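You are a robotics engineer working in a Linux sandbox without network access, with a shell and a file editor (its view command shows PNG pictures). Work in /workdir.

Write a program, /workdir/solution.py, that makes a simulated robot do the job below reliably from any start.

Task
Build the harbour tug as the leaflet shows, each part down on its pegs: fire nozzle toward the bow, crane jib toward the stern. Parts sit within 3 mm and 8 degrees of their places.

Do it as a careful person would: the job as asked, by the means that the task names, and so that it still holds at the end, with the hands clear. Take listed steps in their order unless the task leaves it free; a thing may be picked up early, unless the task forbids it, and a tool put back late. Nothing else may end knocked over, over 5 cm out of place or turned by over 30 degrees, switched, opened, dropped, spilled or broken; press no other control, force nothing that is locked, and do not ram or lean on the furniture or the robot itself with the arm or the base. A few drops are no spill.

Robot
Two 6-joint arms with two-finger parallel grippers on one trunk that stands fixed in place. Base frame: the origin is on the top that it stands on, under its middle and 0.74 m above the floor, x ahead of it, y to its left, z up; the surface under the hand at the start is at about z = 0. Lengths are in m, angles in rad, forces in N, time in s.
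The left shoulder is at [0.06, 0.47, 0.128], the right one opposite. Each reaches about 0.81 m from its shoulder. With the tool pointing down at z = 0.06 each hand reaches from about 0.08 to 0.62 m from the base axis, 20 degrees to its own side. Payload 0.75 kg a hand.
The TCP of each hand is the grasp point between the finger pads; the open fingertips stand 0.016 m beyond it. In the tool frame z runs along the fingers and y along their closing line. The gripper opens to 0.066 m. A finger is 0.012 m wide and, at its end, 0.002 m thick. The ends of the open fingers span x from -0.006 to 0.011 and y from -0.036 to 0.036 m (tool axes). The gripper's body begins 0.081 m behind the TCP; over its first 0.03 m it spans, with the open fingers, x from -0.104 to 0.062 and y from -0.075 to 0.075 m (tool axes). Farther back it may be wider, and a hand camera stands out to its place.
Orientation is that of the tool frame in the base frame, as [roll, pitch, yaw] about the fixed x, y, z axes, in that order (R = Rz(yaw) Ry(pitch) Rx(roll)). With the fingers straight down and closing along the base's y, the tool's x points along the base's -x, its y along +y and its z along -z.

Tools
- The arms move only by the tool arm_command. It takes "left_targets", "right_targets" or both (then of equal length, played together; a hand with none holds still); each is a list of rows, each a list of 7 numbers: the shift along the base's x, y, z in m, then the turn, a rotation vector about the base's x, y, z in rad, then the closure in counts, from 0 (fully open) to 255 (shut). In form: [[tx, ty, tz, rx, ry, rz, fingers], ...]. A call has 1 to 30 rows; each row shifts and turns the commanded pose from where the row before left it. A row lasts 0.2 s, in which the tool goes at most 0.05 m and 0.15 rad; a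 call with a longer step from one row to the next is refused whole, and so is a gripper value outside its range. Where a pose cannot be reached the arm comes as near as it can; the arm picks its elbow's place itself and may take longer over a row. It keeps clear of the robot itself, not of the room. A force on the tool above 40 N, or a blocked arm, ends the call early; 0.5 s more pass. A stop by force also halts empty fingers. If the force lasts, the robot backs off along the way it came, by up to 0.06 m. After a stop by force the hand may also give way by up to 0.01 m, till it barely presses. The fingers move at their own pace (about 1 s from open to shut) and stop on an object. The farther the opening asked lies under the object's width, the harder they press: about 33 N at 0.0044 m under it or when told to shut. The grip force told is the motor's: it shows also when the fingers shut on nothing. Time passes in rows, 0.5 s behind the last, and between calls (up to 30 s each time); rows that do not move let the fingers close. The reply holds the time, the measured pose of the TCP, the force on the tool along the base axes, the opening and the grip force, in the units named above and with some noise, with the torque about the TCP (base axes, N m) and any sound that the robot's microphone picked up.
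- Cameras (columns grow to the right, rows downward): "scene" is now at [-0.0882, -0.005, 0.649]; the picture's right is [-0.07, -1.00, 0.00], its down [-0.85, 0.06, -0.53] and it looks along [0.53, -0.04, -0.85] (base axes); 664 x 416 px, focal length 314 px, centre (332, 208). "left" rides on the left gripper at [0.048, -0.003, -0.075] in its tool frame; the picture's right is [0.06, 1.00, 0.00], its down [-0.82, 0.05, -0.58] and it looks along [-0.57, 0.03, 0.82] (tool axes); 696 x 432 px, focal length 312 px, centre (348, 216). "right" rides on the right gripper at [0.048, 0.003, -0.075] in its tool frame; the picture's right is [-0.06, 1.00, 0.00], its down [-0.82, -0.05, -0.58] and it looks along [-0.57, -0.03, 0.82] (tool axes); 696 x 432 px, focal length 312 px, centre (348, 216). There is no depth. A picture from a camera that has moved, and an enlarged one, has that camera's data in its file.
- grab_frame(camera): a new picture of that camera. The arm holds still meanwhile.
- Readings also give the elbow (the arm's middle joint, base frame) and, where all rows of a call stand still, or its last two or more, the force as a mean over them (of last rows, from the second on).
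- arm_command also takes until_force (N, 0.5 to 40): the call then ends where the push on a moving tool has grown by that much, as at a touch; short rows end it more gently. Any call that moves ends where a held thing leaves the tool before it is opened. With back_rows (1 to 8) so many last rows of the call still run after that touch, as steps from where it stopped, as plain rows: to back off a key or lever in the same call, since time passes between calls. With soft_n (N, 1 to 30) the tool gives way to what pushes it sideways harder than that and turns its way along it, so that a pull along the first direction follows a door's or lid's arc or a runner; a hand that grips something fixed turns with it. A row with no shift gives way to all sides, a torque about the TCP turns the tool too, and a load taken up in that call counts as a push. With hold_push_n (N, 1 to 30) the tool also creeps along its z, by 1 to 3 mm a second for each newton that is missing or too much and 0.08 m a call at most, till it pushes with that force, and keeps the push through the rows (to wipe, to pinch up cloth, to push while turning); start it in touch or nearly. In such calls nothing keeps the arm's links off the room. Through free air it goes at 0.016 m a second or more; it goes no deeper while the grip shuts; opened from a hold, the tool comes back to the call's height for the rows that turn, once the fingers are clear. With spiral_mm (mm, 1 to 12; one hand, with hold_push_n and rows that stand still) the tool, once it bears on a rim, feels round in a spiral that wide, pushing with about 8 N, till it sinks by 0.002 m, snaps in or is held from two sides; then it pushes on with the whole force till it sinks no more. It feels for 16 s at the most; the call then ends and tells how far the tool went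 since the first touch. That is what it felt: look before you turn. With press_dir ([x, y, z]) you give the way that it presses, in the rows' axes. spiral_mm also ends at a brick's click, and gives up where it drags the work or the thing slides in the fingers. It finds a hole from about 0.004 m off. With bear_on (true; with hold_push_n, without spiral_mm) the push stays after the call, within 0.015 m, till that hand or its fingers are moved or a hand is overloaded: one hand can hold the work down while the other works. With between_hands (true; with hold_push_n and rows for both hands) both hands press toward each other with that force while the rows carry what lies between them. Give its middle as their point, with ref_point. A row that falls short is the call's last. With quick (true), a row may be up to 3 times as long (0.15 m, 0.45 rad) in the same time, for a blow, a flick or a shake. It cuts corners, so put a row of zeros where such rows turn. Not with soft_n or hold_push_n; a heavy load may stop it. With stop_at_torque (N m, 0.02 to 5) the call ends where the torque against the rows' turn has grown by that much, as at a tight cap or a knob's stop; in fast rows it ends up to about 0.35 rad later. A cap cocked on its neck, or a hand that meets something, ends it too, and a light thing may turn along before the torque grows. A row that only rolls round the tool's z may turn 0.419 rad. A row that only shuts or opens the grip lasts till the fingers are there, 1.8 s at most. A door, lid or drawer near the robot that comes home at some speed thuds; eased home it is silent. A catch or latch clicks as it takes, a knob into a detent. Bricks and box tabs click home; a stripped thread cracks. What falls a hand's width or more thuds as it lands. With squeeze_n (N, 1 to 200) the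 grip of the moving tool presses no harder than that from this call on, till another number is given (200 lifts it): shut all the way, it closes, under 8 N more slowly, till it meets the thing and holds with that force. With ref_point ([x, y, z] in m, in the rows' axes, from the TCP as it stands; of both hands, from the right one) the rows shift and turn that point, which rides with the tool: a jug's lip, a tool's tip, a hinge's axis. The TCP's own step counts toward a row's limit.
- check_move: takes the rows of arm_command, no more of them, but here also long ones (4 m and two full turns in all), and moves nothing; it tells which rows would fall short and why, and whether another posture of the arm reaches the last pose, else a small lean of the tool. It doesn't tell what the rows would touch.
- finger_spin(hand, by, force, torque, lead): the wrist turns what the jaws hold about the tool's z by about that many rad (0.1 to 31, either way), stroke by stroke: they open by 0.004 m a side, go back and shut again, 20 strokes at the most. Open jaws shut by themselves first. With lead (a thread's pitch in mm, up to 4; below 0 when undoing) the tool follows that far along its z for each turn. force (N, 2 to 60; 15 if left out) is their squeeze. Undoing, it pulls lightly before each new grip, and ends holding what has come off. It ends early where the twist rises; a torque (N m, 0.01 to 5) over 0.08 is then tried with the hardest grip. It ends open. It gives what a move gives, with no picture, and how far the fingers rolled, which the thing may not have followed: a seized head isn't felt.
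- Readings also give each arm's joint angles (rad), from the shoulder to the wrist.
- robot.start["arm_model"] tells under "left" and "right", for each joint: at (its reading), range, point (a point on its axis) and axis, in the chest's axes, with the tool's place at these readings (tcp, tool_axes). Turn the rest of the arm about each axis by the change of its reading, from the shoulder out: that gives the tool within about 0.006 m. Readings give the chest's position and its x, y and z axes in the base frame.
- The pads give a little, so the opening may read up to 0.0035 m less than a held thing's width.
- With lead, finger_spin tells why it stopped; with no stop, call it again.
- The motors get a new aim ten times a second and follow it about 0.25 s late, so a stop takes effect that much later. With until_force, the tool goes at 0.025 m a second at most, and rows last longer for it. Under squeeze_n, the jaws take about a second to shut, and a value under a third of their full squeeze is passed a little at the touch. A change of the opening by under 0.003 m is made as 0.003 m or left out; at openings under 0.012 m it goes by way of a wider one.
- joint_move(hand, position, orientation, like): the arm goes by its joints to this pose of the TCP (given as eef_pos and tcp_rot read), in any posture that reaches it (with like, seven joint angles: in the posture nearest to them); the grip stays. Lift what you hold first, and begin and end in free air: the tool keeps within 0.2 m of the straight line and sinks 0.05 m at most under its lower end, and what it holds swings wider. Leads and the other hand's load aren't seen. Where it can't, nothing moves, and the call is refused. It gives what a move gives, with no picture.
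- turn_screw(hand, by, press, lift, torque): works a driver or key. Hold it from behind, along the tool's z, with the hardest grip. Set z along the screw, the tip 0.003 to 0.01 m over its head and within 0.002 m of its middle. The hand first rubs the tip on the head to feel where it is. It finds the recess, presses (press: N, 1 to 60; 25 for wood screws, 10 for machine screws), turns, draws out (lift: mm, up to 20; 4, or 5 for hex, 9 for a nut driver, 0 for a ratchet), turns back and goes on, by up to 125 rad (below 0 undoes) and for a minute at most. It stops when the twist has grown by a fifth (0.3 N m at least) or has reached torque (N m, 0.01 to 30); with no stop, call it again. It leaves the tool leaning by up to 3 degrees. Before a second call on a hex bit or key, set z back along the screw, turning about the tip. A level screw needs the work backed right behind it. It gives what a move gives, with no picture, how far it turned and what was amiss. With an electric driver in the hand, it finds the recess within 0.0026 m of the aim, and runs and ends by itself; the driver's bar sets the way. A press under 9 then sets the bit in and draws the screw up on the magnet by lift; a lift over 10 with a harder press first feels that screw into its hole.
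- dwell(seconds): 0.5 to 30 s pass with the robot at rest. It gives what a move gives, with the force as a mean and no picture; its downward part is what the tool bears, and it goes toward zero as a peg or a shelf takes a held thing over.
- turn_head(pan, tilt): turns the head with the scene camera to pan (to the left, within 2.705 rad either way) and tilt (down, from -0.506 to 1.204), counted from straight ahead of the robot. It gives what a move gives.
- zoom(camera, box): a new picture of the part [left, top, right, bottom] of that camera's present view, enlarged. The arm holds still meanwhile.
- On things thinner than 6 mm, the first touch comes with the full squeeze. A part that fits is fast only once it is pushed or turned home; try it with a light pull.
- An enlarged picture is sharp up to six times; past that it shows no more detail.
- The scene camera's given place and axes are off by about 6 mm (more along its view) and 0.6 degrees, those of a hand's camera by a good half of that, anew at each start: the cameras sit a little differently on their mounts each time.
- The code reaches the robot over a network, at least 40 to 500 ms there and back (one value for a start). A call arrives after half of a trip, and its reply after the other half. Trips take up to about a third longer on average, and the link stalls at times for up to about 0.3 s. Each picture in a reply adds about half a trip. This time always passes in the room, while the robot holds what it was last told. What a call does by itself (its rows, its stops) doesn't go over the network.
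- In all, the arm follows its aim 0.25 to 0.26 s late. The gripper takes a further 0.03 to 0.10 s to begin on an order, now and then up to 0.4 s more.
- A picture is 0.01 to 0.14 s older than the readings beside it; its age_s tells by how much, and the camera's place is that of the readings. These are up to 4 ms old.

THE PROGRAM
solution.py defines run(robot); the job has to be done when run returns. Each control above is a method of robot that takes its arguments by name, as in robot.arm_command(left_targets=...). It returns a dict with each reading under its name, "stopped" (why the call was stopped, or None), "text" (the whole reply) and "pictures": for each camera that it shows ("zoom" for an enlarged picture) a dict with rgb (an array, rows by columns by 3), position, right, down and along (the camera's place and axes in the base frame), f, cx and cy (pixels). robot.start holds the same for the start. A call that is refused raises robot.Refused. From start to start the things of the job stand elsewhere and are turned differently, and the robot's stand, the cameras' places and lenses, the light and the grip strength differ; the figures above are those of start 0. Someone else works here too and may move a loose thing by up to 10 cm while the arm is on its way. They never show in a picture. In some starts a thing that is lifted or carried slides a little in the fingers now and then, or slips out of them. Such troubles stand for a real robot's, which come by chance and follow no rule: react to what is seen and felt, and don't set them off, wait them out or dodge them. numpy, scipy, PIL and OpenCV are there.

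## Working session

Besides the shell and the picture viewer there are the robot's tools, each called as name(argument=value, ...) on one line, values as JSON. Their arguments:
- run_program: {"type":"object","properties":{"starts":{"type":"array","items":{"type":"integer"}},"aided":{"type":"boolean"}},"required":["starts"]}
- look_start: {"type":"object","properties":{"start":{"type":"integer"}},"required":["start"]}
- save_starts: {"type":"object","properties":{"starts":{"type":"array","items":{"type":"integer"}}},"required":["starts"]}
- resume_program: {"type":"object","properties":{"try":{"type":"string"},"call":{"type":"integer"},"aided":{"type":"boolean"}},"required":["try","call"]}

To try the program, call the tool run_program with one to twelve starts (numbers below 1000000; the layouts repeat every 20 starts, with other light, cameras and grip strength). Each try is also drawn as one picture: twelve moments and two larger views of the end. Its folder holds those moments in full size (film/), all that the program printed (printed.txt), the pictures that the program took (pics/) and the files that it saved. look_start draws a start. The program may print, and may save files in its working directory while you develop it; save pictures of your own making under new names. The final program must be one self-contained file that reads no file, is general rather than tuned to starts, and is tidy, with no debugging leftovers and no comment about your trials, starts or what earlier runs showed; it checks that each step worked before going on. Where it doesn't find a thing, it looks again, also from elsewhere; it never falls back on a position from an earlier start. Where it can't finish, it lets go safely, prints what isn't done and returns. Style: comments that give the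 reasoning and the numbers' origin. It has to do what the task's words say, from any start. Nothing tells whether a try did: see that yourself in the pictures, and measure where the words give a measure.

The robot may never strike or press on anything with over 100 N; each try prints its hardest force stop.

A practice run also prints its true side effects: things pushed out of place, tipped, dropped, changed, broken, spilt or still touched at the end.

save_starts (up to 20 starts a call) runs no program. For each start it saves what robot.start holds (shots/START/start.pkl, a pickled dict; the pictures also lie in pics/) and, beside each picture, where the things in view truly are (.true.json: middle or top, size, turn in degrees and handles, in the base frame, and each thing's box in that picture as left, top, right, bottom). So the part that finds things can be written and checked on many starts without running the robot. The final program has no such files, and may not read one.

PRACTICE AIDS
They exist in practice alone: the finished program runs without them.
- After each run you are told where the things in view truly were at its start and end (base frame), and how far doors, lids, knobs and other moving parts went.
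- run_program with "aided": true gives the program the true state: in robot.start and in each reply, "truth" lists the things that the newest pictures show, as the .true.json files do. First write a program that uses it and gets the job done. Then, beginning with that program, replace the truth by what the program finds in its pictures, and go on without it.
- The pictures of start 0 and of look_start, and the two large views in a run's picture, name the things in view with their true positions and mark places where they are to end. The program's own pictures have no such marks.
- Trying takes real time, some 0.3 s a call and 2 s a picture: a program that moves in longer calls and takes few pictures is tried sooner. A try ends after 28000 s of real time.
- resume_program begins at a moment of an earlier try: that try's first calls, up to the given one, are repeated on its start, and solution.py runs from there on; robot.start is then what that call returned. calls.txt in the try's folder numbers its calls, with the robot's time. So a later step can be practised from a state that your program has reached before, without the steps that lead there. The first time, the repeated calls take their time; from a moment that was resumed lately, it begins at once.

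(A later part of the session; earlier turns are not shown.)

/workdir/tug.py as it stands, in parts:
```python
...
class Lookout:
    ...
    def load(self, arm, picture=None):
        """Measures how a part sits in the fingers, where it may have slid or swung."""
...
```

```bash
cd /workdir; cat src/50_room.py src/55_plan.py src/45_gauge.py
```

```text
# --------------------------------------------------------------------------
# The room: what stands where, and the ways of a hand through it.
# --------------------------------------------------------------------------

@dataclasses.dataclass(eq=False)
class Part:
    """A loose part. Its pose is in the true frame, or in the tool's while it is held."""

    name: str
    pose: np.ndarray


class Room:
    """What is known of the things on the table, in the true frame."""

    def __init__(self, gauge, arms):
        self.gauge, self.arms = gauge, arms
        # Until they are seen, the leaflets and the wall count as close by.
        self.cards = [upright(435, y, 0) for y in (-630, -210, 210, 630)]
        self.wall = -585
        self.loose = []
        self.built = {}    # for each step that is done, its part's pose on the hull

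    def tug(self):
        """The deck's pegs and rail with all that is built in, as one shape."""
        pieces = HULL_PEGS + [(paint, carry(seat, rings)) for step, seat in self.built.items()
                              for paint, rings in SHAPES[step.name].pieces]
        return Shape(pieces + [RAIL], solids=len(pieces))

    def seat(self, step):
        """Where on the hull a step's part belongs."""
        return self.built.get(STEP_OF.get(step.support), np.eye(4)) @ pose(step.place)

    def fixtures(self):
        """All but the loose parts, as (shape, pose, the mm by which it may be off)."""
        hull = self.gauge.hull
        return [(HULL_BODY, hull, 0), (HULL, hull, 0), (ROBOT_BODY, np.eye(4), 3),
                *[(CARD, T, 5) for T in self.cards],
                *[(SHAPES[step.name], hull @ seat, 0) for step, seat in self.built.items()]]

    def things(self, but=None):
        return self.fixtures() + [(SHAPES[part.name], part.pose, 1.5) for part in self.loose if part is not but]

    def space_round(self, points, radii, but=None):
        """The least distance from these balls to any thing, or 40 if it is more."""
        least = min(40, np.min(points[:, 1] - radii) - self.wall - 8)
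        low, high = (points - radii[:, None]).min(0), (points + radii[:, None]).max(0)
        for shape, T, margin in self.things(but):
            middle = carry(T, shape.middle)
            if np.linalg.norm(middle - middle.clip(low, high)) < shape.radius + margin + max(least, 0):
                local = carry(inverse(T), points)
                near = (np.abs(local - shape.middle) - (shape.high - shape.middle)).max(1) - radii < least + margin
                if near.any():
                    least = min(least, np.min(shape.distance(local[near]) - radii[near]) - margin)
        return least

    def clearance(self, arm, T, gap, load=None, but=None):
        """How far the arm and its load keep from everything, with the tool at a pose.

        A point of the hand needs more room the farther it lies from the
        fingertips, as the hand's lean is only known to a few degrees.
        """
        cloud = hand_cloud(round(gap))
        points, radii = carry(T, cloud), 0.05 * (TIP_REACH - cloud[:, 2])
        # A part may be seen up to 5 mm too low, and is gripped where it is seen.
        over_table = np.min(points[:, 2] - radii) + 5
        if load:
            points = np.vstack([points, carry(T @ load.pose, SHAPES[load.name].cloud)])
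            radii = np.append(radii, np.zeros(len(points) - len(radii)))
        bend, elbow, wrist = arm.bones(T)
        links = np.vstack([bend, np.linspace(elbow, wrist, 10)])
        return min(over_table, self.space_round(points, radii, but),
                   self.space_round(links, np.full(len(links), LINK_RADIUS), but))

    def route(self, arm, goal, gap):
        """Poses that lead up, across and down to the goal, no higher than need be."""
        start = arm.tool
        space = functools.partial(self.clearance, arm, gap=gap, load=arm.load)
        detours = sorted(itertools.product((0, 20, 40, 70, 110, 160, 220), (0, 60, 140)), key=sum)
        # A moving hand strays by up to 10 mm. Where it starts or ends closer
        # to something, it must only get no closer on its way up or down.
        for berth, slack in ((20, 2), (10, 5)):
            needs = min(berth, space(start) - slack), berth, min(berth, space(goal) - slack)
            for lift, pull in detours:
                height = max(start[2, 3], goal[2, 3]) + lift
                way = [arm.eased(raised(T, height - T[2, 3]), pull) for T in (start, goal)] + [goal]
                joints = [arm.joints] + [arm.joints_for(T) for T in way]
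                if all(q[2] > 0.2 and space(arm.true_pose(q)) >= needs[leg]
                       for leg in (1, 0, 2) for q in arm.path(joints[leg], joints[leg + 1], 14)):
                    #D note('   route', arm.name, 'berth', berth, 'lift', lift, 'pull', pull, 'height', height)
                    return way
        return None

    def go(self, arm, goal, gap=None, then=()):
        """Takes the arm to the goal, unless there is no way there and to the poses after it."""
        for other in self.arms:
            if other is not arm and not arm.parked_at(goal):
                self.park(other)
        way = self.route(arm, goal, max(arm.gap, gap or 0))
        if way is None or not arm.allows(way + list(then)):
            #D note('   no way', arm.name, way is not None, tw(goal))
            return False
        # Each leg is a call of its own, as the arm would cut the corners.
        for T in way:
            if T is goal or np.linalg.norm(untwist(inverse(arm.tool) @ T) * (1, 1, 1, 100, 100, 100)) > 8:
                arm.move(T, gap=gap)
        return True

    def park(self, arm):
        if not arm.parked_at(arm.tool) and not self.go(arm, arm.rest):
            raise Mishap(f"the {arm.name} arm has no way back to its rest")


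# --------------------------------------------------------------------------
# Planning: which hand takes a part, and how. A cost of 1 is that of a hand
# which leans by 30 degrees.
# --------------------------------------------------------------------------

LOOK = pose((0, 0, -58))    # from a grip back to where the hand looks; it clears the mast
HOVER = 32                  # from this high the camera sees the peg past a small part
TO_TAKE, TO_LEAVE = 10, 7   # the fingers open by so much more than a part's width

Hold = collections.namedtuple("Hold", "tool width cost")
Pick = collections.namedtuple("Pick", "cost arm part turn hold")


def turns(name):
    """The turns about its upright after which a part is the same."""
    count = 12 if name == "capstan" else 1 if name in ONE_WAY else 2
    return [upright(0, 0, 0, 2 * math.pi * k / count) for k in range(count)]


@functools.lru_cache(maxsize=None)
def holds(name):
    """The ways to hold a part, each with the tool's pose in the part's frame.

    The hand leans about the pads' middle, 4 mm behind the 10 mm wide tips.
    """
    height, *widths = GRIPS[name]
    found = []
    for quarter in range(4 if name in ONE_WAY else 2):
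        width = widths[1 - quarter % 2]
        for lean in np.array([0, 15, -15, 30, -30, 42, -42]) * DEG if width else ():
            pad = upright(0, 0, height + 4 * math.cos(lean) + 5 * abs(math.sin(lean)), quarter * math.pi / 2)
            tool = pad @ pose(turn=rotation((0, lean, 0))) @ DOWN @ pose((-TIP_X, 0, 4 - TIP_REACH))
            found.append(Hold(tool, width, (lean / (30 * DEG)) ** 2 + width / 100))
    return found


class Planner:
    def __init__(self, room):
        self.room = room
        self.mishaps = collections.Counter()

    def cost(self, arm, poses, gap, but=None):
        """What it costs to work at the first pose, coming by way of the others."""
        if not all(arm.reaches(T) for T in poses):
            return math.inf
        space = min(self.room.clearance(arm, T, gap, but=but) for T in poses)
        return arm.strain(poses[0]) + max(0, 2.5 - space) if space > 0 else math.inf

    def on_table(self, arm, T, hold, but=None):
        return self.cost(arm, [T, T @ pose((0, 0, -25)), T @ LOOK], hold.width + TO_TAKE, but)

    def seatings(self, arm, step, tool, width):
        """The turns with which a held part can be set on its pegs, as (cost, turn), best first."""
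        seat = self.room.gauge.hull @ self.room.seat(step)
        found = [(self.cost(arm, [raised(seat @ turn @ tool, h) for h in (0, 15, HOVER)], width + TO_LEAVE), turn)
                 for turn in turns(step.name)]
        return sorted((item for item in found if item[0] < math.inf), key=lambda item: item[0])

    def finishes(self, step):
        """The hands and holds with which a step can be done, as (cost, arm, hold), best first."""
        found = [(cost + hold.cost, arm, hold) for arm in self.room.arms for hold in holds(step.name)
                 for cost, _ in self.seatings(arm, step, hold.tool, hold.width)[:1]]
        return sorted(found, key=lambda item: item[0])

    def picks(self, parts, ways):
        """The picks of these parts in the ways given as (cost, arm, hold), best first."""
        found = [Pick(cost + self.on_table(arm, part.pose @ turn @ hold.tool, hold, part)
                      + self.mishaps[part.name, arm.name, hold.width, hold.cost], arm, part, turn, hold)
                 for part in parts for cost, arm, hold in ways for turn in turns(part.name)]
        return sorted((pick for pick in found if pick.cost < math.inf), key=lambda pick: pick.cost)

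    def blame(self, pick):
        """Makes a hold that went wrong dearer, so that the next try is another."""
        self.mishaps[pick.part.name, pick.arm.name, pick.hold.width, pick.hold.cost] += 1

    def stopovers(self, arm, name, hold, finishes):
        """Free places where this hand can set a part down for one of the finishes, best first."""
        shape, options = SHAPES[name], []
        for spot in grid(range(90, 500, 30), range(-300, 301, 30), 0):
            if self.room.space_round(spot[None] + (0, 0, 8), np.zeros(1)) > 28:
                for yaw in np.arange(12) * math.pi / 6:
                    place = upright(*spot, yaw)
                    cost = arm.strain(place @ hold.tool)
                    if cost < math.inf:
                        options += [(cost + more + other.strain(place @ after.tool), place, other, after)
                                    for more, other, after in finishes[:5]]
        for cost, place, other, after in sorted(options, key=lambda option: option[0]):
            if (cost < math.inf and self.room.space_round(carry(place, shape.cloud), np.zeros(len(shape.cloud))) > 20
                    and self.on_table(arm, place @ hold.tool, hold) + self.on_table(other, place @ after.tool, after) < cost + 0.1):
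                yield place



class Head(Eye):
    """The scene camera."""

    name = "scene"
    TIMES, RANGE = 4, 1200

    def __init__(self, robot):
        self.robot = robot
        self.wide = Picture(robot.start["pictures"]["scene"])
        self.errors = np.zeros(6)

    @property
    def camera(self):
        return self.wide.read @ twist(self.errors)

    def turn(self, pan):
        self.robot.turn_head(pan=pan, tilt=0.95)
        self.shoot()


class Gauge:
    """A Kalman filter that uses the hull as a gauge for both arms and the head.

    Each sight of the hull tells where it stands and how far the joints and
    cameras read off.
    """

    def __init__(self, left, right, head):
        self.state = np.zeros(34)
        left.errors, right.errors, head.errors, self.place = np.split(self.state, [12, 24, 30])
        self.place[2] = DECK_HEIGHT
        arm = [1.2 * DEG] * 3 + [2.5 * DEG] * 3 + [1.0] * 3 + [0.3 * DEG] * 3
        self.doubt = np.diag(np.array(arm + arm + [5, 5, 8] + [0.6 * DEG] * 3 + [0, 0, 0.1, 0]) ** 2)

    @property
    def hull(self):
        return upright(*self.place)

    def loosen(self, mm, degrees):
        """Allows for the hull having been pushed about this much."""
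        for k, sigma in ((30, mm), (31, mm), (33, degrees * DEG)):
            self.doubt[k, k] += sigma ** 2

    def expect(self, eye):
        """The hull's pose in a camera's frame, its covariance and its slopes to the state."""
        guess = inverse(eye.camera) @ self.hull
        slopes = np.zeros((6, len(self.state)))
        for k in range(len(self.state)):
            self.state[k] += 1e-4
            slopes[:, k] = untwist(inverse(guess) @ inverse(eye.camera) @ self.hull) / 1e-4
            self.state[k] -= 1e-4
        # What constant errors don't explain of a camera's place.
        shift = adjoint(inverse(guess))
        return guess, slopes @ self.doubt @ slopes.T + shift @ spread(0.3, 0.1) @ shift.T, slopes

    def learn(self, expected, fit):
        guess, doubt, slopes = expected
        gain = self.doubt @ slopes.T @ np.linalg.inv(doubt)
        self.state += gain @ untwist(inverse(guess) @ fit.T)
        self.doubt -= gain @ (doubt - fit.doubt) @ gain.T
```

```bash
cd /workdir; cat src/60_look.py; cat src/25_kit.py
```

```text
# --------------------------------------------------------------------------
# Looking: for the hull, for loose parts, and at what a hand is doing.
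# --------------------------------------------------------------------------

class Lookout:
    PANS = (0.3, -0.45)    # between them, the head sees the whole table
    SURE = 0.5             # the least quality of a fit that is believed

    def __init__(self, room, head):
        self.room, self.gauge, self.head = room, room.gauge, head

    def covers(self, eye, things):
        """What a camera has before it, as (shape, pose in its frame)."""
        return eye.covers() + [(shape, inverse(eye.camera) @ T) for shape, T, *_ in things]

    def tug(self, eye, pictures, things=()):
        """Fits the tug to pictures, a wide one first, and lets the gauge learn. Gives its pose."""
        shape, covers = self.room.tug(), self.covers(eye, things)
        for _ in range(2):
            expected = guess, doubt, _ = self.gauge.expect(eye)
            start, reach = guess, 2.5 * math.sqrt(np.trace(doubt[:3, :3]))
            if reach > 3:
                swing = math.ceil(2.5 * math.sqrt(doubt[5, 5]) / DEG)
                poses = [guess @ upright(0, 0, 0, yaw * DEG) for yaw in range(-swing, swing + 1)]
                starts = [T for _, T, _ in slide(shape, pictures[0], poses, min(reach, 60), 1.0, covers)[:3]]
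                # From one start, a fit may catch the rail but the wrong sides of the pegs.
                start = max((Fit(shape, pictures[:1], guess, doubt, covers, T, rough)
                             for T in [guess, *starts] for rough in (2, 6)), key=lambda fit: fit.quality).T
            fit = Fit(shape, pictures, guess, doubt, covers, start)
            miss = untwist(inverse(guess) @ fit.T)
            #D note('   tug', eye.name, 'q', fit.quality, 'reach', reach, 'maha', miss @ np.linalg.solve(doubt, miss), tw(inverse(guess) @ fit.T))
            # A fit that is seven standard deviations off has caught on something else.
            if fit.quality > 0.55 and miss @ np.linalg.solve(doubt, miss) < 7 ** 2:
                self.gauge.learn(expected, fit)
                return eye.camera @ fit.T
            self.gauge.loosen(8, 3)
        raise Mishap(f"the {eye.name} camera doesn't find the tug")

    def find_hull(self):
        """Finds the hull anew with the head."""
        for arm in self.room.arms:
            self.room.park(arm)
        for pan in (-0.1, *self.PANS):
            self.head.turn(pan)
            hull, score = scan_for_hull(self.head.wide, self.head.camera)
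            #D note('scan hull', score, tw(hull))
            if score > 0.3:
                self.gauge.place[:] = *hull[:3, 3], yaw_of(hull)
                self.gauge.loosen(8, 3)
                with contextlib.suppress(Mishap):
                    self.tug(self.head, [self.head.wide, self.head.zoom(carry(hull, HULL.corners))])
                    return
        raise Mishap("the hull is not to be seen")

    def calibrate(self, arm):
        """Looks at the hull from five postures that are as unlike as can be."""
        arm.grip(FULL_GAP)
        views = []
        for back, lean, roll, along in itertools.product((150, 80), (0, 25), (0, 1.4, -1.4, 2.6, -2.6), (0, -70, 70, -130, 130)):
            target = carry(self.gauge.hull, (along, 0, 0))
            heading = math.atan2(*(target - arm.shoulder)[1::-1])
            T = upright(*target, heading) @ twist((0, 0, 0, 0, -lean * DEG, 0)) @ upright(0, 0, back, roll) @ DOWN
            # As yet, the fingertips may be 25 mm from where they are read.
            if arm.strain(T) < 1 and self.room.clearance(arm, T, FULL_GAP) > 30:
                views.append(T)
        joints = np.array([arm.joints_for(T) for T in views]).reshape(-1, 6) * (2, 2, 2, 1, 1, 0.4)
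        unlike, seen = np.full(len(views), math.inf), 0
        for _ in range(min(len(views), 9)):
            k = unlike.argmax()
            unlike = np.minimum(unlike, np.linalg.norm(joints - joints[k], axis=1))
            if seen < 5 and self.room.go(arm, views[k]):
                arm.knows_mount = arm.knows_mount or arm.find_fingers()
                with contextlib.suppress(Mishap):
                    if arm.knows_mount:
                        self.tug(arm, [arm.shoot()])
                        seen += 1
        #D note('calibrated', arm.name, seen, len(views), arm.errors[:6] / DEG, arm.errors[6:9], arm.errors[9:] / DEG, tw(inverse(arm.lens) @ arm.mount))
        if seen < 3:
            raise Mishap(f"the {arm.name} hand gets too few views of the hull")

    def find_furniture(self):
        """Finds the leaflets and the wall; what isn't found keeps its cautious place."""
        for arm in self.room.arms:
            self.room.park(arm)
        cards = []
        for pan in self.PANS:
            self.head.turn(pan)
            cards += scan_for_cards(self.head.wide, self.head.camera)
        self.room.cards = self.room.cards if len(cards) < 2 else []
        for _, card in sorted(cards, key=lambda item: -item[0]):
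            if all(abs(card[1, 3] - other[1, 3]) > 0.9 * CARD_WIDTH for other in self.room.cards):
                self.room.cards.append(card)
        y, score = scan_for_wall(self.head.wide, self.head.camera)
        if score > 0.6:
            self.room.wall = y
        #D note('cards', [(round(s, 2), T[:2, 3].round()) for s, T in cards], 'wall', y, score)

    def missing(self):
        """The names of the parts that are yet to be built in and whose place isn't known."""
        wanted = collections.Counter(step.name for step in LEAFLET if step not in self.room.built)
        return list(wanted - collections.Counter(part.name for part in self.room.loose))

    def in_view(self, eye, camera, points):
        """Which points a camera at this pose would see well, with a part's room round them."""
        seen = carry(inverse(camera), points)
        things = self.room.fixtures() + [thing for arm in self.room.arms if arm is not eye for thing in arm.body()]
        shown = eye.wide.inside(eye.wide.project(seen), 25) & (np.linalg.norm(seen, axis=1) < eye.RANGE)
        covers = eye.covers() + [(shape, inverse(camera) @ T) for shape, T, *_ in things]
        shown[shown] = ~hidden_by(covers, seen[shown], 6)
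        return shown

    def survey(self, eye, cells, unseen):
        """Searches the unseen cells that a camera has in view, and marks them as seen."""
        shown = self.in_view(eye, eye.camera, cells) & (unseen > 0)
        if not shown.any():
            return
        points = (cells[shown, None] + grid((-40, 0, 40), (-40, 0, 40), 0)).reshape(-1, 3)
        things = self.room.fixtures() + [thing for arm in self.room.arms if arm is not eye for thing in arm.body()]
        picture = eye.mosaic(points, eye.TIMES)
        survey = Survey(picture, eye.camera, self.covers(eye, things))
        wanted = collections.Counter(step.name for step in LEAFLET if step not in self.room.built)
        found = [Part(sighting.name, sighting.pose) for sighting in survey.parts(wanted)]
        #D note('survey', eye.name, int(shown.sum()), [(p.name, p.pose[:2, 3].round()) for p in found])
        # A part that shows in a new place is most likely one that no longer shows in its old one.
        known = sorted(self.room.loose, key=lambda part: self.in_view(eye, eye.camera, part.pose[None, :3, 3])[0])
        self.room.loose = []
        for part in found + known:
            if wanted[part.name] and all(np.linalg.norm((part.pose - other.pose)[:3, 3]) > 12 for other in self.room.loose):
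                wanted[part.name] -= 1
                self.room.loose.append(part)
        # Where something shows that wasn't made out, a closer look is worth more.
        unseen[shown] *= np.where(survey.unexplained(cells[shown]), 3 if eye is self.head else 0.2, 0)

    def search(self, near=None):
        """Looks for the missing parts: with the head, then with the hands where it can't see."""
        room = self.room
        cells = grid(*(range(low + 20, high, 20) for low, high in zip(*TABLE)), 10)
        cells = cells[cells[:, 1] > room.wall]
        # Someone may have moved a part by 100 mm; a dropped one may roll on.
        for radius in (math.inf,) if near is None else (150, math.inf):
            unseen = 1.0 * (np.linalg.norm((cells - (0 if near is None else near))[:, :2], axis=1) < radius)
            for arm in room.arms:
                room.park(arm)
            for pan in self.PANS:
                if self.missing():
                    self.head.turn(pan)
                    self.survey(self.head, cells, unseen)
            views = self.vantages(cells) if self.missing() else []
            for _ in range(12):
                if not self.missing():
                    return
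                arm, T, shown = view = max(views, key=lambda view: unseen @ view[2])
                #D note('next view', arm.name, tw(T), float(unseen @ shown), self.missing())
                if unseen @ shown < 1:
                    break
                views = [other for other in views if other is not view]
                if room.go(arm, T, FULL_GAP):
                    self.survey(arm, cells, unseen)

    def vantages(self, cells):
        """Poses from which a hand may search, as (arm, pose, the cells that it would see)."""
        views = []
        for arm, heading, reach, roll in itertools.product(self.room.arms, range(-125, 126, 25), (200, 340, 480), (0, 1.4, -1.4, 2.8)):
            T = upright(*arm.shoulder[:2], 0, heading * DEG) @ upright(reach, 0, 210, roll) @ DOWN
            if arm.reaches(T) and self.room.clearance(arm, T, FULL_GAP) > 22:
                views.append((arm, T, self.in_view(arm, T @ arm.mount, cells)))
        return views

    def loose_part(self, arm, part):
        """Measures a part from close by, and its neighbours. Says whether it is there."""
        wide = arm.shoot()
        zoom = arm.zoom(carry(part.pose, SHAPES[part.name].corners[:, None] + grid((-12, 12), (-12, 12), 0)).reshape(-1, 3), 1)
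        for thing in [other for other in self.room.loose if np.linalg.norm((other.pose - part.pose)[:3, 3]) < 130]:
            guess = inverse(arm.camera) @ thing.pose
            fit = locate(SHAPES[thing.name], zoom if thing is part else wide,
                         [guess @ upright(0, 0, 0, yaw * DEG) for yaw in (0, -3, 3, -6, 6)],
                         spread((8, 8, 2.5), (0.8, 0.8, 10)), 12, self.covers(arm, self.room.things(thing)))
            #D note('   part' if thing is part else '    other', thing.name, 'q', fit.quality, tw(inverse(guess) @ fit.T), 'z', (arm.camera @ fit.T)[2, 3])
            if fit.quality > self.SURE:
                thing.pose = arm.camera @ fit.T
            elif thing is part:
                return False
        return True

    def load(self, arm, picture=None):
        """Measures how a part sits in the fingers, where it may have slid or swung."""
        shape, held = SHAPES[arm.load.name], arm.load.pose
        if picture is None:
            arm.shoot()
            picture = arm.zoom(carry(arm.tool @ held, shape.corners), 1.5)
        view, pads = inverse(arm.mount), pose((TIP_X, 0, TIP_REACH - 4))
        into_part = adjoint(inverse(held) @ pads)
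        # It is looked for where it was, and only then all about.
        for reach, swings, doubt in ((1, [0], spread((0.7, 0.4, 0.7), (0.8, 1.5, 1))),
                                     (12, [0, -6, 6, -12, 12, -20, 20, -30, 30], spread((5, 0.5, 5), (1.5, 15, 2)))):
            poses = [view @ pads @ twist((0, 0, 0, 0, swing * DEG, 0)) @ inverse(pads) @ held for swing in swings]
            fit = locate(shape, picture, poses, into_part @ doubt @ into_part.T, reach, arm.covers(loaded=False))
            #D note('   load q', fit.quality, tw(inverse(pads) @ arm.mount @ fit.T @ inverse(held) @ pads))
            if fit.quality > max(self.SURE, arm.load_quality - 0.1 * reach):
                arm.load.pose, arm.load_quality = arm.mount @ fit.T, fit.quality
                return
        raise Mishap(f"the {arm.load.name} is not to be seen in the fingers")

    def built_part(self, eye, picture, name, T, doubt, things=()):
        """The fit of a part of the tug that is expected at a pose (true frame)."""
        others = [thing for thing in self.room.fixtures()[2:] if np.linalg.norm((thing[1] - T)[:3, 3]) > 4]
        return Fit(SHAPES[name], [picture], inverse(eye.camera) @ T, doubt, self.covers(eye, others))

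# --------------------------------------------------------------------------
# The kit, as measured in close-up pictures. Each part's origin is the middle
# of its underside, and its x points to the bow once it is built in.
# --------------------------------------------------------------------------

PEG_HEIGHT = 7
DECK_HEIGHT = 66
BOTH = (1, -1)


def foot(paint, length, width, height=10):
    return block(paint, length, width, 0, height, 2, 0.6)


def peg(length, width, x=0, y=0, z=0):
    return block("peg", length, width, 0, PEG_HEIGHT, bevel=1.3, at=(x, y, z))


def hull_ring(inset, z):
    """The deck's border: two superelliptic ends joined by straight sides."""
    a = np.linspace(0, math.pi / 2, 17)
    c, s = np.cos(a).clip(min=0), np.sin(a)
    bow = np.c_[49.2 + (140.8 - inset) * c ** 0.829, (66.1 - inset) * s ** 1.143]
    stern = np.c_[-128.7 - (61.3 - inset) * c ** 0.747, (66.1 - inset) * s ** 0.747]
    port = np.vstack([bow, stern[::-1]])
    ring = np.vstack([port, port[-2:0:-1] * (1, -1)])
    return np.c_[ring, np.full(len(ring), z)]


HULL_PEGS = [peg(12, 18, -158), peg(7, 24, -114), peg(12, 26, -70), peg(11, 9, -60, 48),
             peg(19, 8, -70, -48), peg(16, 16, -10), peg(10, 10, 70), peg(9, 20, 130),
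             *[peg(13, 6, -140, 44 * s) for s in BOTH], *[peg(16, 7, 30, 48 * s) for s in BOTH],
             lathe("peg", [(4, 0), (4, 5.7), (2.7, 7)], (168, 0, 0))]
RAIL = ("black", np.array([hull_ring(0, -2), hull_ring(0, 0.4), hull_ring(3.5, 0.4), hull_ring(3.5, 0)]))
HULL = Shape(HULL_PEGS + [RAIL], solids=len(HULL_PEGS))

SHAPES = {name: Shape(pieces) for name, pieces in {
    "bollard": [
        foot("yellow", 22, 13),
        *[lathe("black", [(3.2, 9.5), (3.2, 17.6), (4.2, 18.6), (4.2, 19)], (6 * s, 0, 0)) for s in BOTH]],
    "deck hatch": [
        foot("brown", 26, 32, 12),
        *[block("black", 21, 0.6, 11, 12.05, at=(0, y, 0)) for y in (-9, -3, 3, 9)]],
    "towing post": [
        foot("black", 15, 38),
        *[lathe("black", [(4.5, 9.5), (4.5, 27)], (0, 11 * s, 0)) for s in BOTH],
        lathe("black", [(3, -19), (3, 19)], (0, 0, 20), (0, 1, 0))],
    "towing winch": [
        foot("blue", 28, 44),
        *[lathe("blue", [(12, 17), (12, 21)], (0, 0, 18), (0, s, 0)) for s in BOTH],
        lathe("tan", [(8.6, -17), (8.6, 17)], (0, 0, 18), (0, 1, 0))],
    "capstan": [
        lathe("grey", [(7.5, 0), (7.5, 11), (6, 12.1), (4.5, 15), (4.7, 18), (7, 20), (5, 22)])],
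    "anchor windlass": [
        foot("grey", 18, 36), block("grey", 14, 10, 9.5, 22.5, 2, 0.8),
        *[lathe("black", [(6, 5), (4, 9), (4, 13), (6, 17)], (0, 0, 16), (0, s, 0)) for s in BOTH]],
    "crane post": [
        foot("orange", 20, 16), block("orange", 16, 13, 9.5, 36, 3), peg(10, 7, z=36)],
    "lifeboat": [
        foot("grey", 30, 15),
        loft("orange", [(33, 10.5, 4, 9.5), (46, 19, 9, 18), (32, 10, 4, 23)])],
    "life raft": [
        foot("grey", 26, 14),
        lathe("white", [(3.8, -13), (6.5, -11), (6.5, 11), (3.8, 13)], (0, 0, 15), (1, 0, 0)),
        *[lathe("red", [(6.6, -1), (6.6, 1)], (6 * s, 0, 15), (1, 0, 0)) for s in BOTH]],
    "deckhouse": [
        block("white", 130, 52, 0, 26, 5, 0.6), block("roofing", 120, 44, 25, 26.2),
        peg(22, 12, 10, 0, 26), peg(8, 6, 54, 0, 26), *[peg(10, 6, -50, 15 * s, 26) for s in BOTH],
        block("brown", 11.3, 52.3, 1.5, 22, at=(-44.4, 0, 0)),
        *[lathe("glass", [(3.2, -26.15), (3.2, 26.15)], (x, 0, 16), (0, 1, 0)) for x in (-20, 0, 20, 40)]],
    "crane jib": [
        foot("orange", 28, 15, 14),
        lathe("orange", [(3.5, 0), (2.2, 40.3)], (-11, 0, 9.3), (-1, 0, 0.32), facets=6),
        block("black", 2, 2, 14, 21, at=(-48.3, 0, 0))],
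    "wheelhouse": [
        block("white", 42, 40, 0, 25, 3, 0.6), peg(20, 14, z=25),
        *[block("glass", 9.4, 40.3, 11.7, 22, at=(11.5 * k, 0, 0)) for k in (-1, 0, 1)],
        *[block("glass", 42.3, 9.4, 11.7, 22, at=(0, 11.5 * k, 0)) for k in (-1, 0, 1)]],
    "fire nozzle": [
        foot("red", 15, 14, 12), lathe("red", [(4, 11), (4, 19), (2, 21)]),
        lathe("red", [(2.7, 0), (2.7, 10.8), (1.6, 17.8)], (0, 0, 18), (1, 0, 0.4))],
    "smoke stack": [
        block("yellow", 20, 15, 0, 26, 5), block("black", 20, 15, 26, 35, 5, 1.1),
        *[lathe("grey", [(2.6, 34), (2.6, 40)], (4 * s, 0, 0)) for s in BOTH]],
    "roof": [block("red", 50, 46, 0, 10, 5, 0.6), peg(10, 7, z=10)],
    "mast": [
        foot("white", 18, 18, 11), loft("white", [(13, 13, 2, 10.5), (12, 12, 2, 44)]), peg(6, 9, z=44),
        block("white", 3, 38, 36.3, 39), *[block("yellow", 3, 3, 39, 42, at=(0, 17 * s, 0)) for s in BOTH]],
    "radar": [foot("blue", 14, 16, 11), block("blue", 6, 38, 11.5, 16, 1, 0.5)],
}.items()}

# The leaflet's steps 2 to 7, part by part: what each stands on, and where on that.
Step = collections.namedtuple("Step", "name support place")
LEAFLET = [Step(*step) for step in (
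    ("bollard", "hull", (-140, 44, 0)), ("bollard", "hull", (-140, -44, 0)),
    ("deck hatch", "hull", (-158, 0, 0)), ("towing post", "hull", (-114, 0, 0)),
    ("towing winch", "hull", (-70, 0, 0)),
    ("capstan", "hull", (168, 0, 0)), ("anchor windlass", "hull", (130, 0, 0)),
    ("crane post", "hull", (-60, 48, 0)), ("lifeboat", "hull", (-70, -48, 0)),
    ("life raft", "hull", (30, 48, 0)), ("life raft", "hull", (30, -48, 0)),
    ("deckhouse", "hull", (30, 0, 0)), ("crane jib", "crane post", (0, 0, 36)),
    ("wheelhouse", "deckhouse", (10, 0, 26)), ("fire nozzle", "deckhouse", (54, 0, 26)),
    ("smoke stack", "deckhouse", (-50, 15, 26)), ("smoke stack", "deckhouse", (-50, -15, 26)),
    ("roof", "wheelhouse", (0, 0, 25)), ("mast", "roof", (0, 0, 10)), ("radar", "mast", (0, 0, 44)))]
STEP_OF = {step.name: step for step in LEAFLET}

# How high above its underside the fingertips take a part, and its width
# between them along x and y; None where something sticks out that way.
GRIPS = {
    "bollard": (3, 22, 13), "deck hatch": (3, 26, 32), "towing post": (3, 15, 38), "towing winch": (3, 28, 44),
    "capstan": (3, None, 15), "anchor windlass": (3, 18, 36), "crane post": (3, 20, 16), "lifeboat": (3, None, 19),
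    "life raft": (3, 26, 14), "deckhouse": (10, None, 52), "crane jib": (3, None, 15), "wheelhouse": (8, 42, 40),
    "fire nozzle": (3, None, 14), "smoke stack": (8, 20, 15), "roof": (3, 50, 46), "mast": (3, 18, None),
    "radar": (3, 14, None)}

# These have a front and a back; the others look the same after a half turn.
ONE_WAY = {"deckhouse", "crane jib", "fire nozzle"}

# The leaflets are A3 cards that lean back; the origin is the middle of the foot.
CARD_WIDTH, CARD_HEIGHT, CARD_LEAN = 420, 297, 30 * DEG


def on_card(across, upward):
    return np.stack(np.broadcast_arrays(upward * math.sin(CARD_LEAN), across, upward * math.cos(CARD_LEAN)), -1)


def card_border(inset):
    share = np.linspace(0.03, 0.97, 14)
    return np.vstack([*(on_card((share - 0.5) * CARD_WIDTH, up) for up in (inset, CARD_HEIGHT - inset)),
                      *(on_card(s * (CARD_WIDTH / 2 - inset), share * CARD_HEIGHT) for s in BOTH)])


CARD = Shape([("white", np.array([
    [on_card(s * CARD_WIDTH / 2, up) + (back, 0, 0) for s, back in ((1, deep), (1, 0), (-1, 0), (-1, deep))]
    for up, deep in ((0, 150), (CARD_HEIGHT, 1))]))])

# What stands in the way of hands and eyes: the hull on its stand, and the
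# robot's own post and arm bases.
HULL_BODY = Shape([("black", np.array([hull_ring(0, z)[::2] for z in (-DECK_HEIGHT, 0)])),
                   block("brown", 324, 104, -DECK_HEIGHT, 14 - DECK_HEIGHT)])
ROBOT_BODY = Shape([
    lathe("black", [(52, 0), (52, 50), (42, 130)]), lathe("black", [(20, 0), (20, 430)], (0, 0, 100), (-0.25, 0, 1)),
    *[piece for s in BOTH for piece in (
        block("black", 204, 204, 0, 8, 84, at=(60, 470 * s, 0)),
        lathe("black", [(68, 0), (68, 80), (40, 150)], (60, 470 * s, 0)),
        block("black", 140, 108, 0, 60, at=(-80, 470 * s, 0)))]])

# The corners of the part of the table on which the kit is looked for.
TABLE = ((-70, -880), (640, 640))

TIP_REACH = 16    # from the TCP to the fingertips
TIP_X = 4         # the tips' middle lies this far to the camera's side


# Sections through a finger: its span in the tool's x, its inner and outer
# faces beyond half the opening, and the distance from the tip.
FINGER = [(-22, 24, 7, 28, 92), (-27, 29, 7, 28, 72), (-17.7, 17.9, 4.5, 22.5, 46), (-1, 9, -0.13, 1.42, 0)]


def finger_pieces(gap, sections):
    return [("black", np.array([
        [[x, s * (gap / 2 + y), TIP_REACH - back] for x, y in ((x1, y1), (x0, y1), (x0, y0), (x1, y0))[::s]]
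        for x0, x1, y0, y1, back in sections])) for s in BOTH]


def fingertips(gap):
    """The last 46 mm of both fingers, which are true enough to be fitted."""
    shape = Shape(finger_pieces(gap, FINGER[2:]))
    # The real fingers go on where this model is cut off: no edge shows there.
    cut = shape.ends[:, :, 2].max(1) < TIP_REACH - 45
    shape.sharp &= ~cut
    shape.convex &= ~cut
    return shape


@functools.lru_cache(maxsize=None)
def hand(gap):
    """The fingers, their rail, the camera, the box opposite it and the wrist."""
    return Shape(finger_pieces(gap, FINGER) + [
        block("black", 54, 154, -105, -74, at=(5, 0, 0)), block("black", 38, 24, -97, -72, at=(44, 0, 0)),
        block("black", 98, 60, -145, -95, at=(-71, 0, 0)), block("black", 74, 64, -215, -100, at=(-5, 0, 0))])


@functools.lru_cache(maxsize=None)
def hand_cloud(gap):
    """Points all over the hand, closest together on the fingertips."""
    return np.vstack([fingertips(gap).cloud, hand(gap).cloud[::2]])
```

```bash
cd /workdir; tail -40 runs/016_start20/notes.txt; cat dev/drive.py dev/replay.py dev/devlog.py dev/base.py; cat build.sh py
```

```text
 707    no way right True [ 138.03 -332.16   69.01   14.22 -149.66    4.08]
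 707    route right berth 20 lift 0 pull 0 height 331.32
 708    no way right True [ 131.21 -333.46   72.99  170.35   16.19  -45.24]
 708    route right berth 20 lift 0 pull 0 height 331.32
 709    no way right True [ 149.22 -330.04   60.14   13.06 -137.73    5.28]
 709    route right berth 20 lift 0 pull 0 height 331.32
 710    no way right True [ 143.36 -331.15   65.46  163.73   15.52  -62.44]
 710 MISHAP no hand can take the life raft
 710    no way right False [  96.07 -317.84   75.93  130.75 -108.01   17.68]
 710    route right berth 10 lift 0 pull 140 height 331.32
 711    no way right True [ 121.82 -335.26   76.1    15.68 -164.56    2.34]
 711    route right berth 10 lift 40 pull 0 height 371.32
 712    no way right True [ 114.22 -336.72   78.14  176.13   16.78  -22.79]
 712    route right berth 20 lift 0 pull 0 height 331.32
 713    no way right True [  92.98 -301.68   68.71  121.52 -100.44   33.02]
 713    route right berth 20 lift 0 pull 0 height 331.32
 714    no way right True [ 138.03 -332.16   69.01   14.22 -149.66    4.08]
 714    route right berth 20 lift 0 pull 0 height 331.32
 715    no way right True [ 131.21 -333.46   72.99  170.35   16.19  -45.24]
 715    route right berth 20 lift 0 pull 0 height 331.32
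 716    no way right True [ 149.22 -330.04   60.14   13.06 -137.73    5.28]
 716    route right berth 20 lift 0 pull 0 height 331.32
 717    no way right True [ 143.36 -331.15   65.46  163.73   15.52  -62.44]
 717    no way right False [  96.07 -317.84   75.93  130.75 -108.01   17.68]
 717    route right berth 10 lift 0 pull 140 height 331.32
 718    no way right True [ 121.82 -335.26   76.1    15.68 -164.56    2.34]
 718    route right berth 10 lift 40 pull 0 height 371.32
 719    no way right True [ 114.22 -336.72   78.14  176.13   16.78  -22.79]
 719    route right berth 20 lift 0 pull 0 height 331.32
 720    no way right True [  92.98 -301.68   68.71  121.52 -100.44   33.02]
 720    route right berth 20 lift 0 pull 0 height 331.32
 721    no way right True [ 138.03 -332.16   69.01   14.22 -149.66    4.08]
 721    route right berth 20 lift 0 pull 0 height 331.32
 722    no way right True [ 131.21 -333.46   72.99  170.35   16.19  -45.24]
 722    route right berth 20 lift 0 pull 0 height 331.32
 723    no way right True [ 149.22 -330.04   60.14   13.06 -137.73    5.28]
 723    route right berth 20 lift 0 pull 0 height 331.32
 724    no way right True [ 143.36 -331.15   65.46  163.73   15.52  -62.44]
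 724 MISHAP no hand can take the life raft
 724 real 1225.87 cpu 306.00
"""development entry: logs every call and note"""
import sys,time,traceback,pickle; sys.path[:0]=['/workdir','/workdir/dev']
import devlog
from base import Rec
import importlib.util, shutil, os
def load():
    shutil.copy('/workdir/tug.py','tug_used.txt')
    import tug; return tug
def run(robot0,what=None):
    tug=load(); robot=Rec(robot0); devlog.S.robot=robot; devlog.S.f=open('notes.txt','w'); devlog.S.kept=[]; t=time.time()
    try: (what or tug.run)(robot)
    except Exception: devlog.note(traceback.format_exc()); print(traceback.format_exc()[-600:])
    finally: robot.save(); pickle.dump(devlog.S.kept,open('kept.pkl','wb')); devlog.note('real',time.time()-t,'cpu',time.process_time()); print('calls',robot.n,'real %.0f'%(time.time()-t))
"""a robot that gives back what a run's log holds"""
import sys; sys.path[:0]=['/workdir','/workdir/dev']
from fitmodel import *
import devlog
class End(Exception): pass
class Replay:
    class Refused(Exception): pass
    def __init__(s,run,upto=10**9,notes=True):
        s.L=load_log(run); s.n=0; s.upto=upto; d=glob.glob(f'/workdir/runs/{run}*')[0]; s.dir=d
        s.start=dict(s.L[0]['res']); s.start['pictures']={c:s.pic(f'{d}/pics/000_{c}.png',p) for c,p in s.start['pictures'].items()}
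        devlog.S.robot=s; devlog.S.f=sys.stdout if notes else None
    def pic(s,f,p): return dict(p,rgb=np.array(Image.open(f).convert('RGB')))
    def __getattr__(s,name):
        def g(**kw):
            if s.n+1>=len(s.L) or s.n>=s.upto: raise End(s.n)
            s.n+=1; e=s.L[s.n]
            if e['name']!=name: raise End(f'call {s.n}: {name} instead of {e["name"]}')
            if e['res'] is None: raise s.Refused(e['err'])
            r=dict(e['res']); r['pictures']={c:s.pic(e['file'],p) for c,p in r['pictures'].items()}; return r
        return g
def replay(run,upto,notes=False):
    r=Replay(run,upto,notes); b=Builder(r)
    try: b.build()
    except End as e: print('ended',e)
    return b
import numpy as np, math, time, pickle
from scipy.spatial.transform import Rotation
np.set_printoptions(suppress=True,precision=2,linewidth=200)
class S: f=None; robot=None; t0=time.time(); kept=[]
def tw(T): return np.r_[T[:3,3],Rotation.from_matrix(T[:3,:3]).as_rotvec()*180/math.pi]
def note(*a):
    if S.f is None: return
    print('%4d'%(S.robot.n if S.robot else 0),*[('%.2f'%x if isinstance(x,(float,np.floating)) else x) for x in a],file=S.f,flush=True)
def keep(kind,**kw):
    if S.robot: S.kept.append(dict(kind=kind,n=S.robot.n,**kw))
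import numpy as np, pickle, json, time
from scipy.spatial.transform import Rotation as Rot
def Rz(a): return Rot.from_euler('z',a).as_matrix()
DOWN=np.diag([-1.,1,-1])
def proj(p,P):
    d=np.atleast_2d(P)-p['position']; z=d@p['along']
    return np.stack([p['cx']+p['f']*(d@p['right'])/z, p['cy']+p['f']*(d@p['down'])/z],-1)
def ground(p,u,v,z=0):
    d=p['along']+p['right']*(u-p['cx'])/p['f']+p['down']*(v-p['cy'])/p['f']
    return p['position']+d*(z-p['position'][2])/d[2]
class Rec:
    """records every call"""
    def __init__(s,robot):
        s.r=robot; s.log=[]; s.n=0; s.start=robot.start; s.Refused=robot.Refused; s.tag=None
        s.log.append(dict(n=0,name='start',kw={},res=s.strip(robot.start)))
    def strip(s,r):
        o={k:v for k,v in r.items() if k!='pictures'}
        o['pictures']={c:{k:v for k,v in p.items() if k!='rgb'} for c,p in r.get('pictures',{}).items()}
        return o
    def __getattr__(s,name):
        f=getattr(s.r,name)
        def g(**kw):
            s.n+=1; t0=time.time()
            try: r=f(**kw)
            except s.Refused as e:
                s.log.append(dict(n=s.n,name=name,kw=kw,res=None,err=str(e),tag=s.tag)); raise
            s.log.append(dict(n=s.n,name=name,kw=kw,res=s.strip(r),tag=s.tag,t0=t0,t1=time.time())); return r
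        return g
    def save(s): pickle.dump(s.log,open('log.pkl','wb'))
def zoom_at(robot,cam,p,P,k):
    h,w=p['rgb'].shape[:2]; u,v=proj(p,P)[0]; a,b=w/k/2,h/k/2
    u=np.clip(u,a,w-a); v=np.clip(v,b,h-b)
    return robot.zoom(camera=cam,box=[float(u-a),float(v-b),float(u+a),float(v+b)])
def jm(robot,hand,P,R,like=None):
    kw={} if like is None else dict(like=like)
    return robot.joint_move(hand=hand,position=[float(x) for x in P],orientation=[float(x) for x in Rot.from_matrix(R).as_euler('xyz')],**kw)
#!/bin/bash
# tug.py: development build (lines marked #D are switched on); final.py: the same without them
cd /workdir
cat src/*.py | sed -E 's/^( *)#D /\1/' > tug.py
cat src/*.py | grep -vE '^ *#D ' > final.py
#!/bin/bash
PYTHONPATH=$PYTHONPATH:/workdir:/workdir/dev OMP_NUM_THREADS=1 OPENBLAS_NUM_THREADS=1 exec python3 "$@"
```

```bash
cd /workdir; cat > /tmp/a.py <<'E'
import pickle,numpy as np
L=pickle.load(open('runs/016_start20/log.pkl','rb'))
seen=set()
for e in L:
    if e['name']=='check_move':
        t=e['res']['text']
        if 'fall short' in t and t not in seen:
            seen.add(t); print(e['n'],len(list(e['kw'].values())[0]),t[:700]); print()
print([e['res']['text'] for e in L if e['name']=='check_move'][0])
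E
./py /tmp/a.py; grep -n "no way" runs/016_start20/notes.txt | head -30
```

```text
98 20 left hand would fall short: row 19, 20 (row 19: the arm would meet the robot's body; short by 0.01 m and 0.0 rad; no clear posture reaches the last pose from here; it does with the tool turned by [-0.157, 0.209, 0.0] rad about the base axes)

99 29 left hand would fall short: row 28, 29 (row 28: the arm would meet the robot's body; short by 0.019 m and 0.0 rad; no clear posture reaches the last pose from here; it does with the tool turned by [0.209, 0.157, 0.0] rad about the base axes)

516 27 right hand would fall short: row 26, 27 (row 26: the arm would meet the robot's body; short by 0.014 m and 0.0 rad; no clear posture reaches the last pose from here; it does with the tool turned by [-0.244, -0.052, 0.052] rad about the base axes)

517 16 right hand would fall short: row 16 (row 16: the arm would meet the robot's body; short by 0.04 m and 0.0 rad; no clear posture reaches the last pose from here; it does with the tool turned by [-0.244, -0.052, 0.07] rad about the base axes)

585 27 right hand would fall short: row 26, 27 (row 26: the arm would meet the robot's body; short by 0.016 m and 0.0 rad; no clear posture reaches the last pose from here; it does with the tool turned by [-0.244, -0.052, 0.052] rad about the base axes)

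586 16 right hand would fall short: row 15, 16 (row 15: the arm would meet the robot's body; short by 0.003 m and 0.0 rad; no clear posture reaches the last pose from here; it does with the tool turned by [-0.244, -0.052, 0.07] rad about the base axes)

587 27 right hand would fall short: row 13, 14, 15, 16, 17 (row 13: joint 5 at its end (1 is at the shoulder); short by 0.008 m and 0.052 rad; another posture of the arm reaches the last pose)

588 23 right hand would fall short: row 13, 23 (row 13: joint 5 at its end (1 is at the shoulder); short by 0.013 m and 0.052 rad; no clear posture reaches the last pose from here; it does with the tool turned by [-0.227, -0.035, 0.122] rad about the base axes)

589 30 right hand would fall short: row 20, 30 (row 20: joint 5 at its end (1 is at the shoulder); short by 0.009 m and 0.157 rad; no clear posture reaches the last pose from here; it does with the tool turned by [-0.227, -0.035, 0.122] rad about the base axes)

590 24 right hand would fall short: row 9, 10, 11, 12, 13, 24 (row 9: joint 5 at its end (1 is at the shoulder); short by 0.012 m and 0.052 rad; another posture of the arm reaches the last pose)

591 16 right hand would fall short: row 7, 8, 9, 10, 11, 16 (row 7: joint 5 at its end (1 is at the shoulder); short by 0.006 m and 0.105 rad; no clear posture reaches the last pose from here; it does with the tool turned by [-0.105, -0.209, 0.122] rad about the base axes)

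every row is in reach
35:  98    no way left True [ 224.7   412.73   76.93   52.79 -172.06   -0.01]
37:  99    no way left True [ 218.08  408.25   76.93 -172.08  -52.8     0.03]
273: 515    no way right False [  96.07 -317.84   75.93  130.75 -108.01   17.68]
275: 516    no way right True [ 121.82 -335.26   76.1    15.68 -164.56    2.34]
277: 517    no way right True [ 114.22 -336.72   78.14  176.13   16.78  -22.79]
319: 584    no way right False [  96.07 -317.84   75.93  130.75 -108.01   17.68]
321: 585    no way right True [ 121.82 -335.26   76.1    15.68 -164.56    2.34]
323: 586    no way right True [ 114.22 -336.72   78.14  176.13   16.78  -22.79]
325: 587    no way right True [  92.98 -301.68   68.71  121.52 -100.44   33.02]
327: 588    no way right True [ 138.03 -332.16   69.01   14.22 -149.66    4.08]
329: 589    no way right True [ 131.21 -333.46   72.99  170.35   16.19  -45.24]
331: 590    no way right True [ 149.22 -330.04   60.14   13.06 -137.73    5.28]
333: 591    no way right True [ 143.36 -331.15   65.46  163.73   15.52  -62.44]
334: 591    no way right False [  96.07 -317.84   75.93  130.75 -108.01   17.68]
336: 592    no way right True [ 121.82 -335.26   76.1    15.68 -164.56    2.34]
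338: 593    no way right True [ 114.22 -336.72   78.14  176.13   16.78  -22.79]
340: 594    no way right True [  92.98 -301.68   68.71  121.52 -100.44   33.02]
342: 595    no way right True [ 138.03 -332.16   69.01   14.22 -149.66    4.08]
344: 596    no way right True [ 131.21 -333.46   72.99  170.35   16.19  -45.24]
346: 597    no way right True [ 149.22 -330.04   60.14   13.06 -137.73    5.28]
348: 598    no way right True [ 143.36 -331.15   65.46  163.73   15.52  -62.44]
350: 598    no way right False [  96.07 -317.84   75.93  130.75 -108.01   17.68]
352: 599    no way right True [ 121.82 -335.26   76.1    15.68 -164.56    2.34]
354: 600    no way right True [ 114.22 -336.72   78.14  176.13   16.78  -22.79]
356: 601    no way right True [  92.98 -301.68   68.71  121.52 -100.44   33.02]
358: 602    no way right True [ 138.03 -332.16   69.01   14.22 -149.66    4.08]
360: 603    no way right True [ 131.21 -333.46   72.99  170.35   16.19  -45.24]
362: 604    no way right True [ 149.22 -330.04   60.14   13.06 -137.73    5.28]
364: 605    no way right True [ 143.36 -331.15   65.46  163.73   15.52  -62.44]
365: 605    no way right False [  96.07 -317.84   75.93  130.75 -108.01   17.68]
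```

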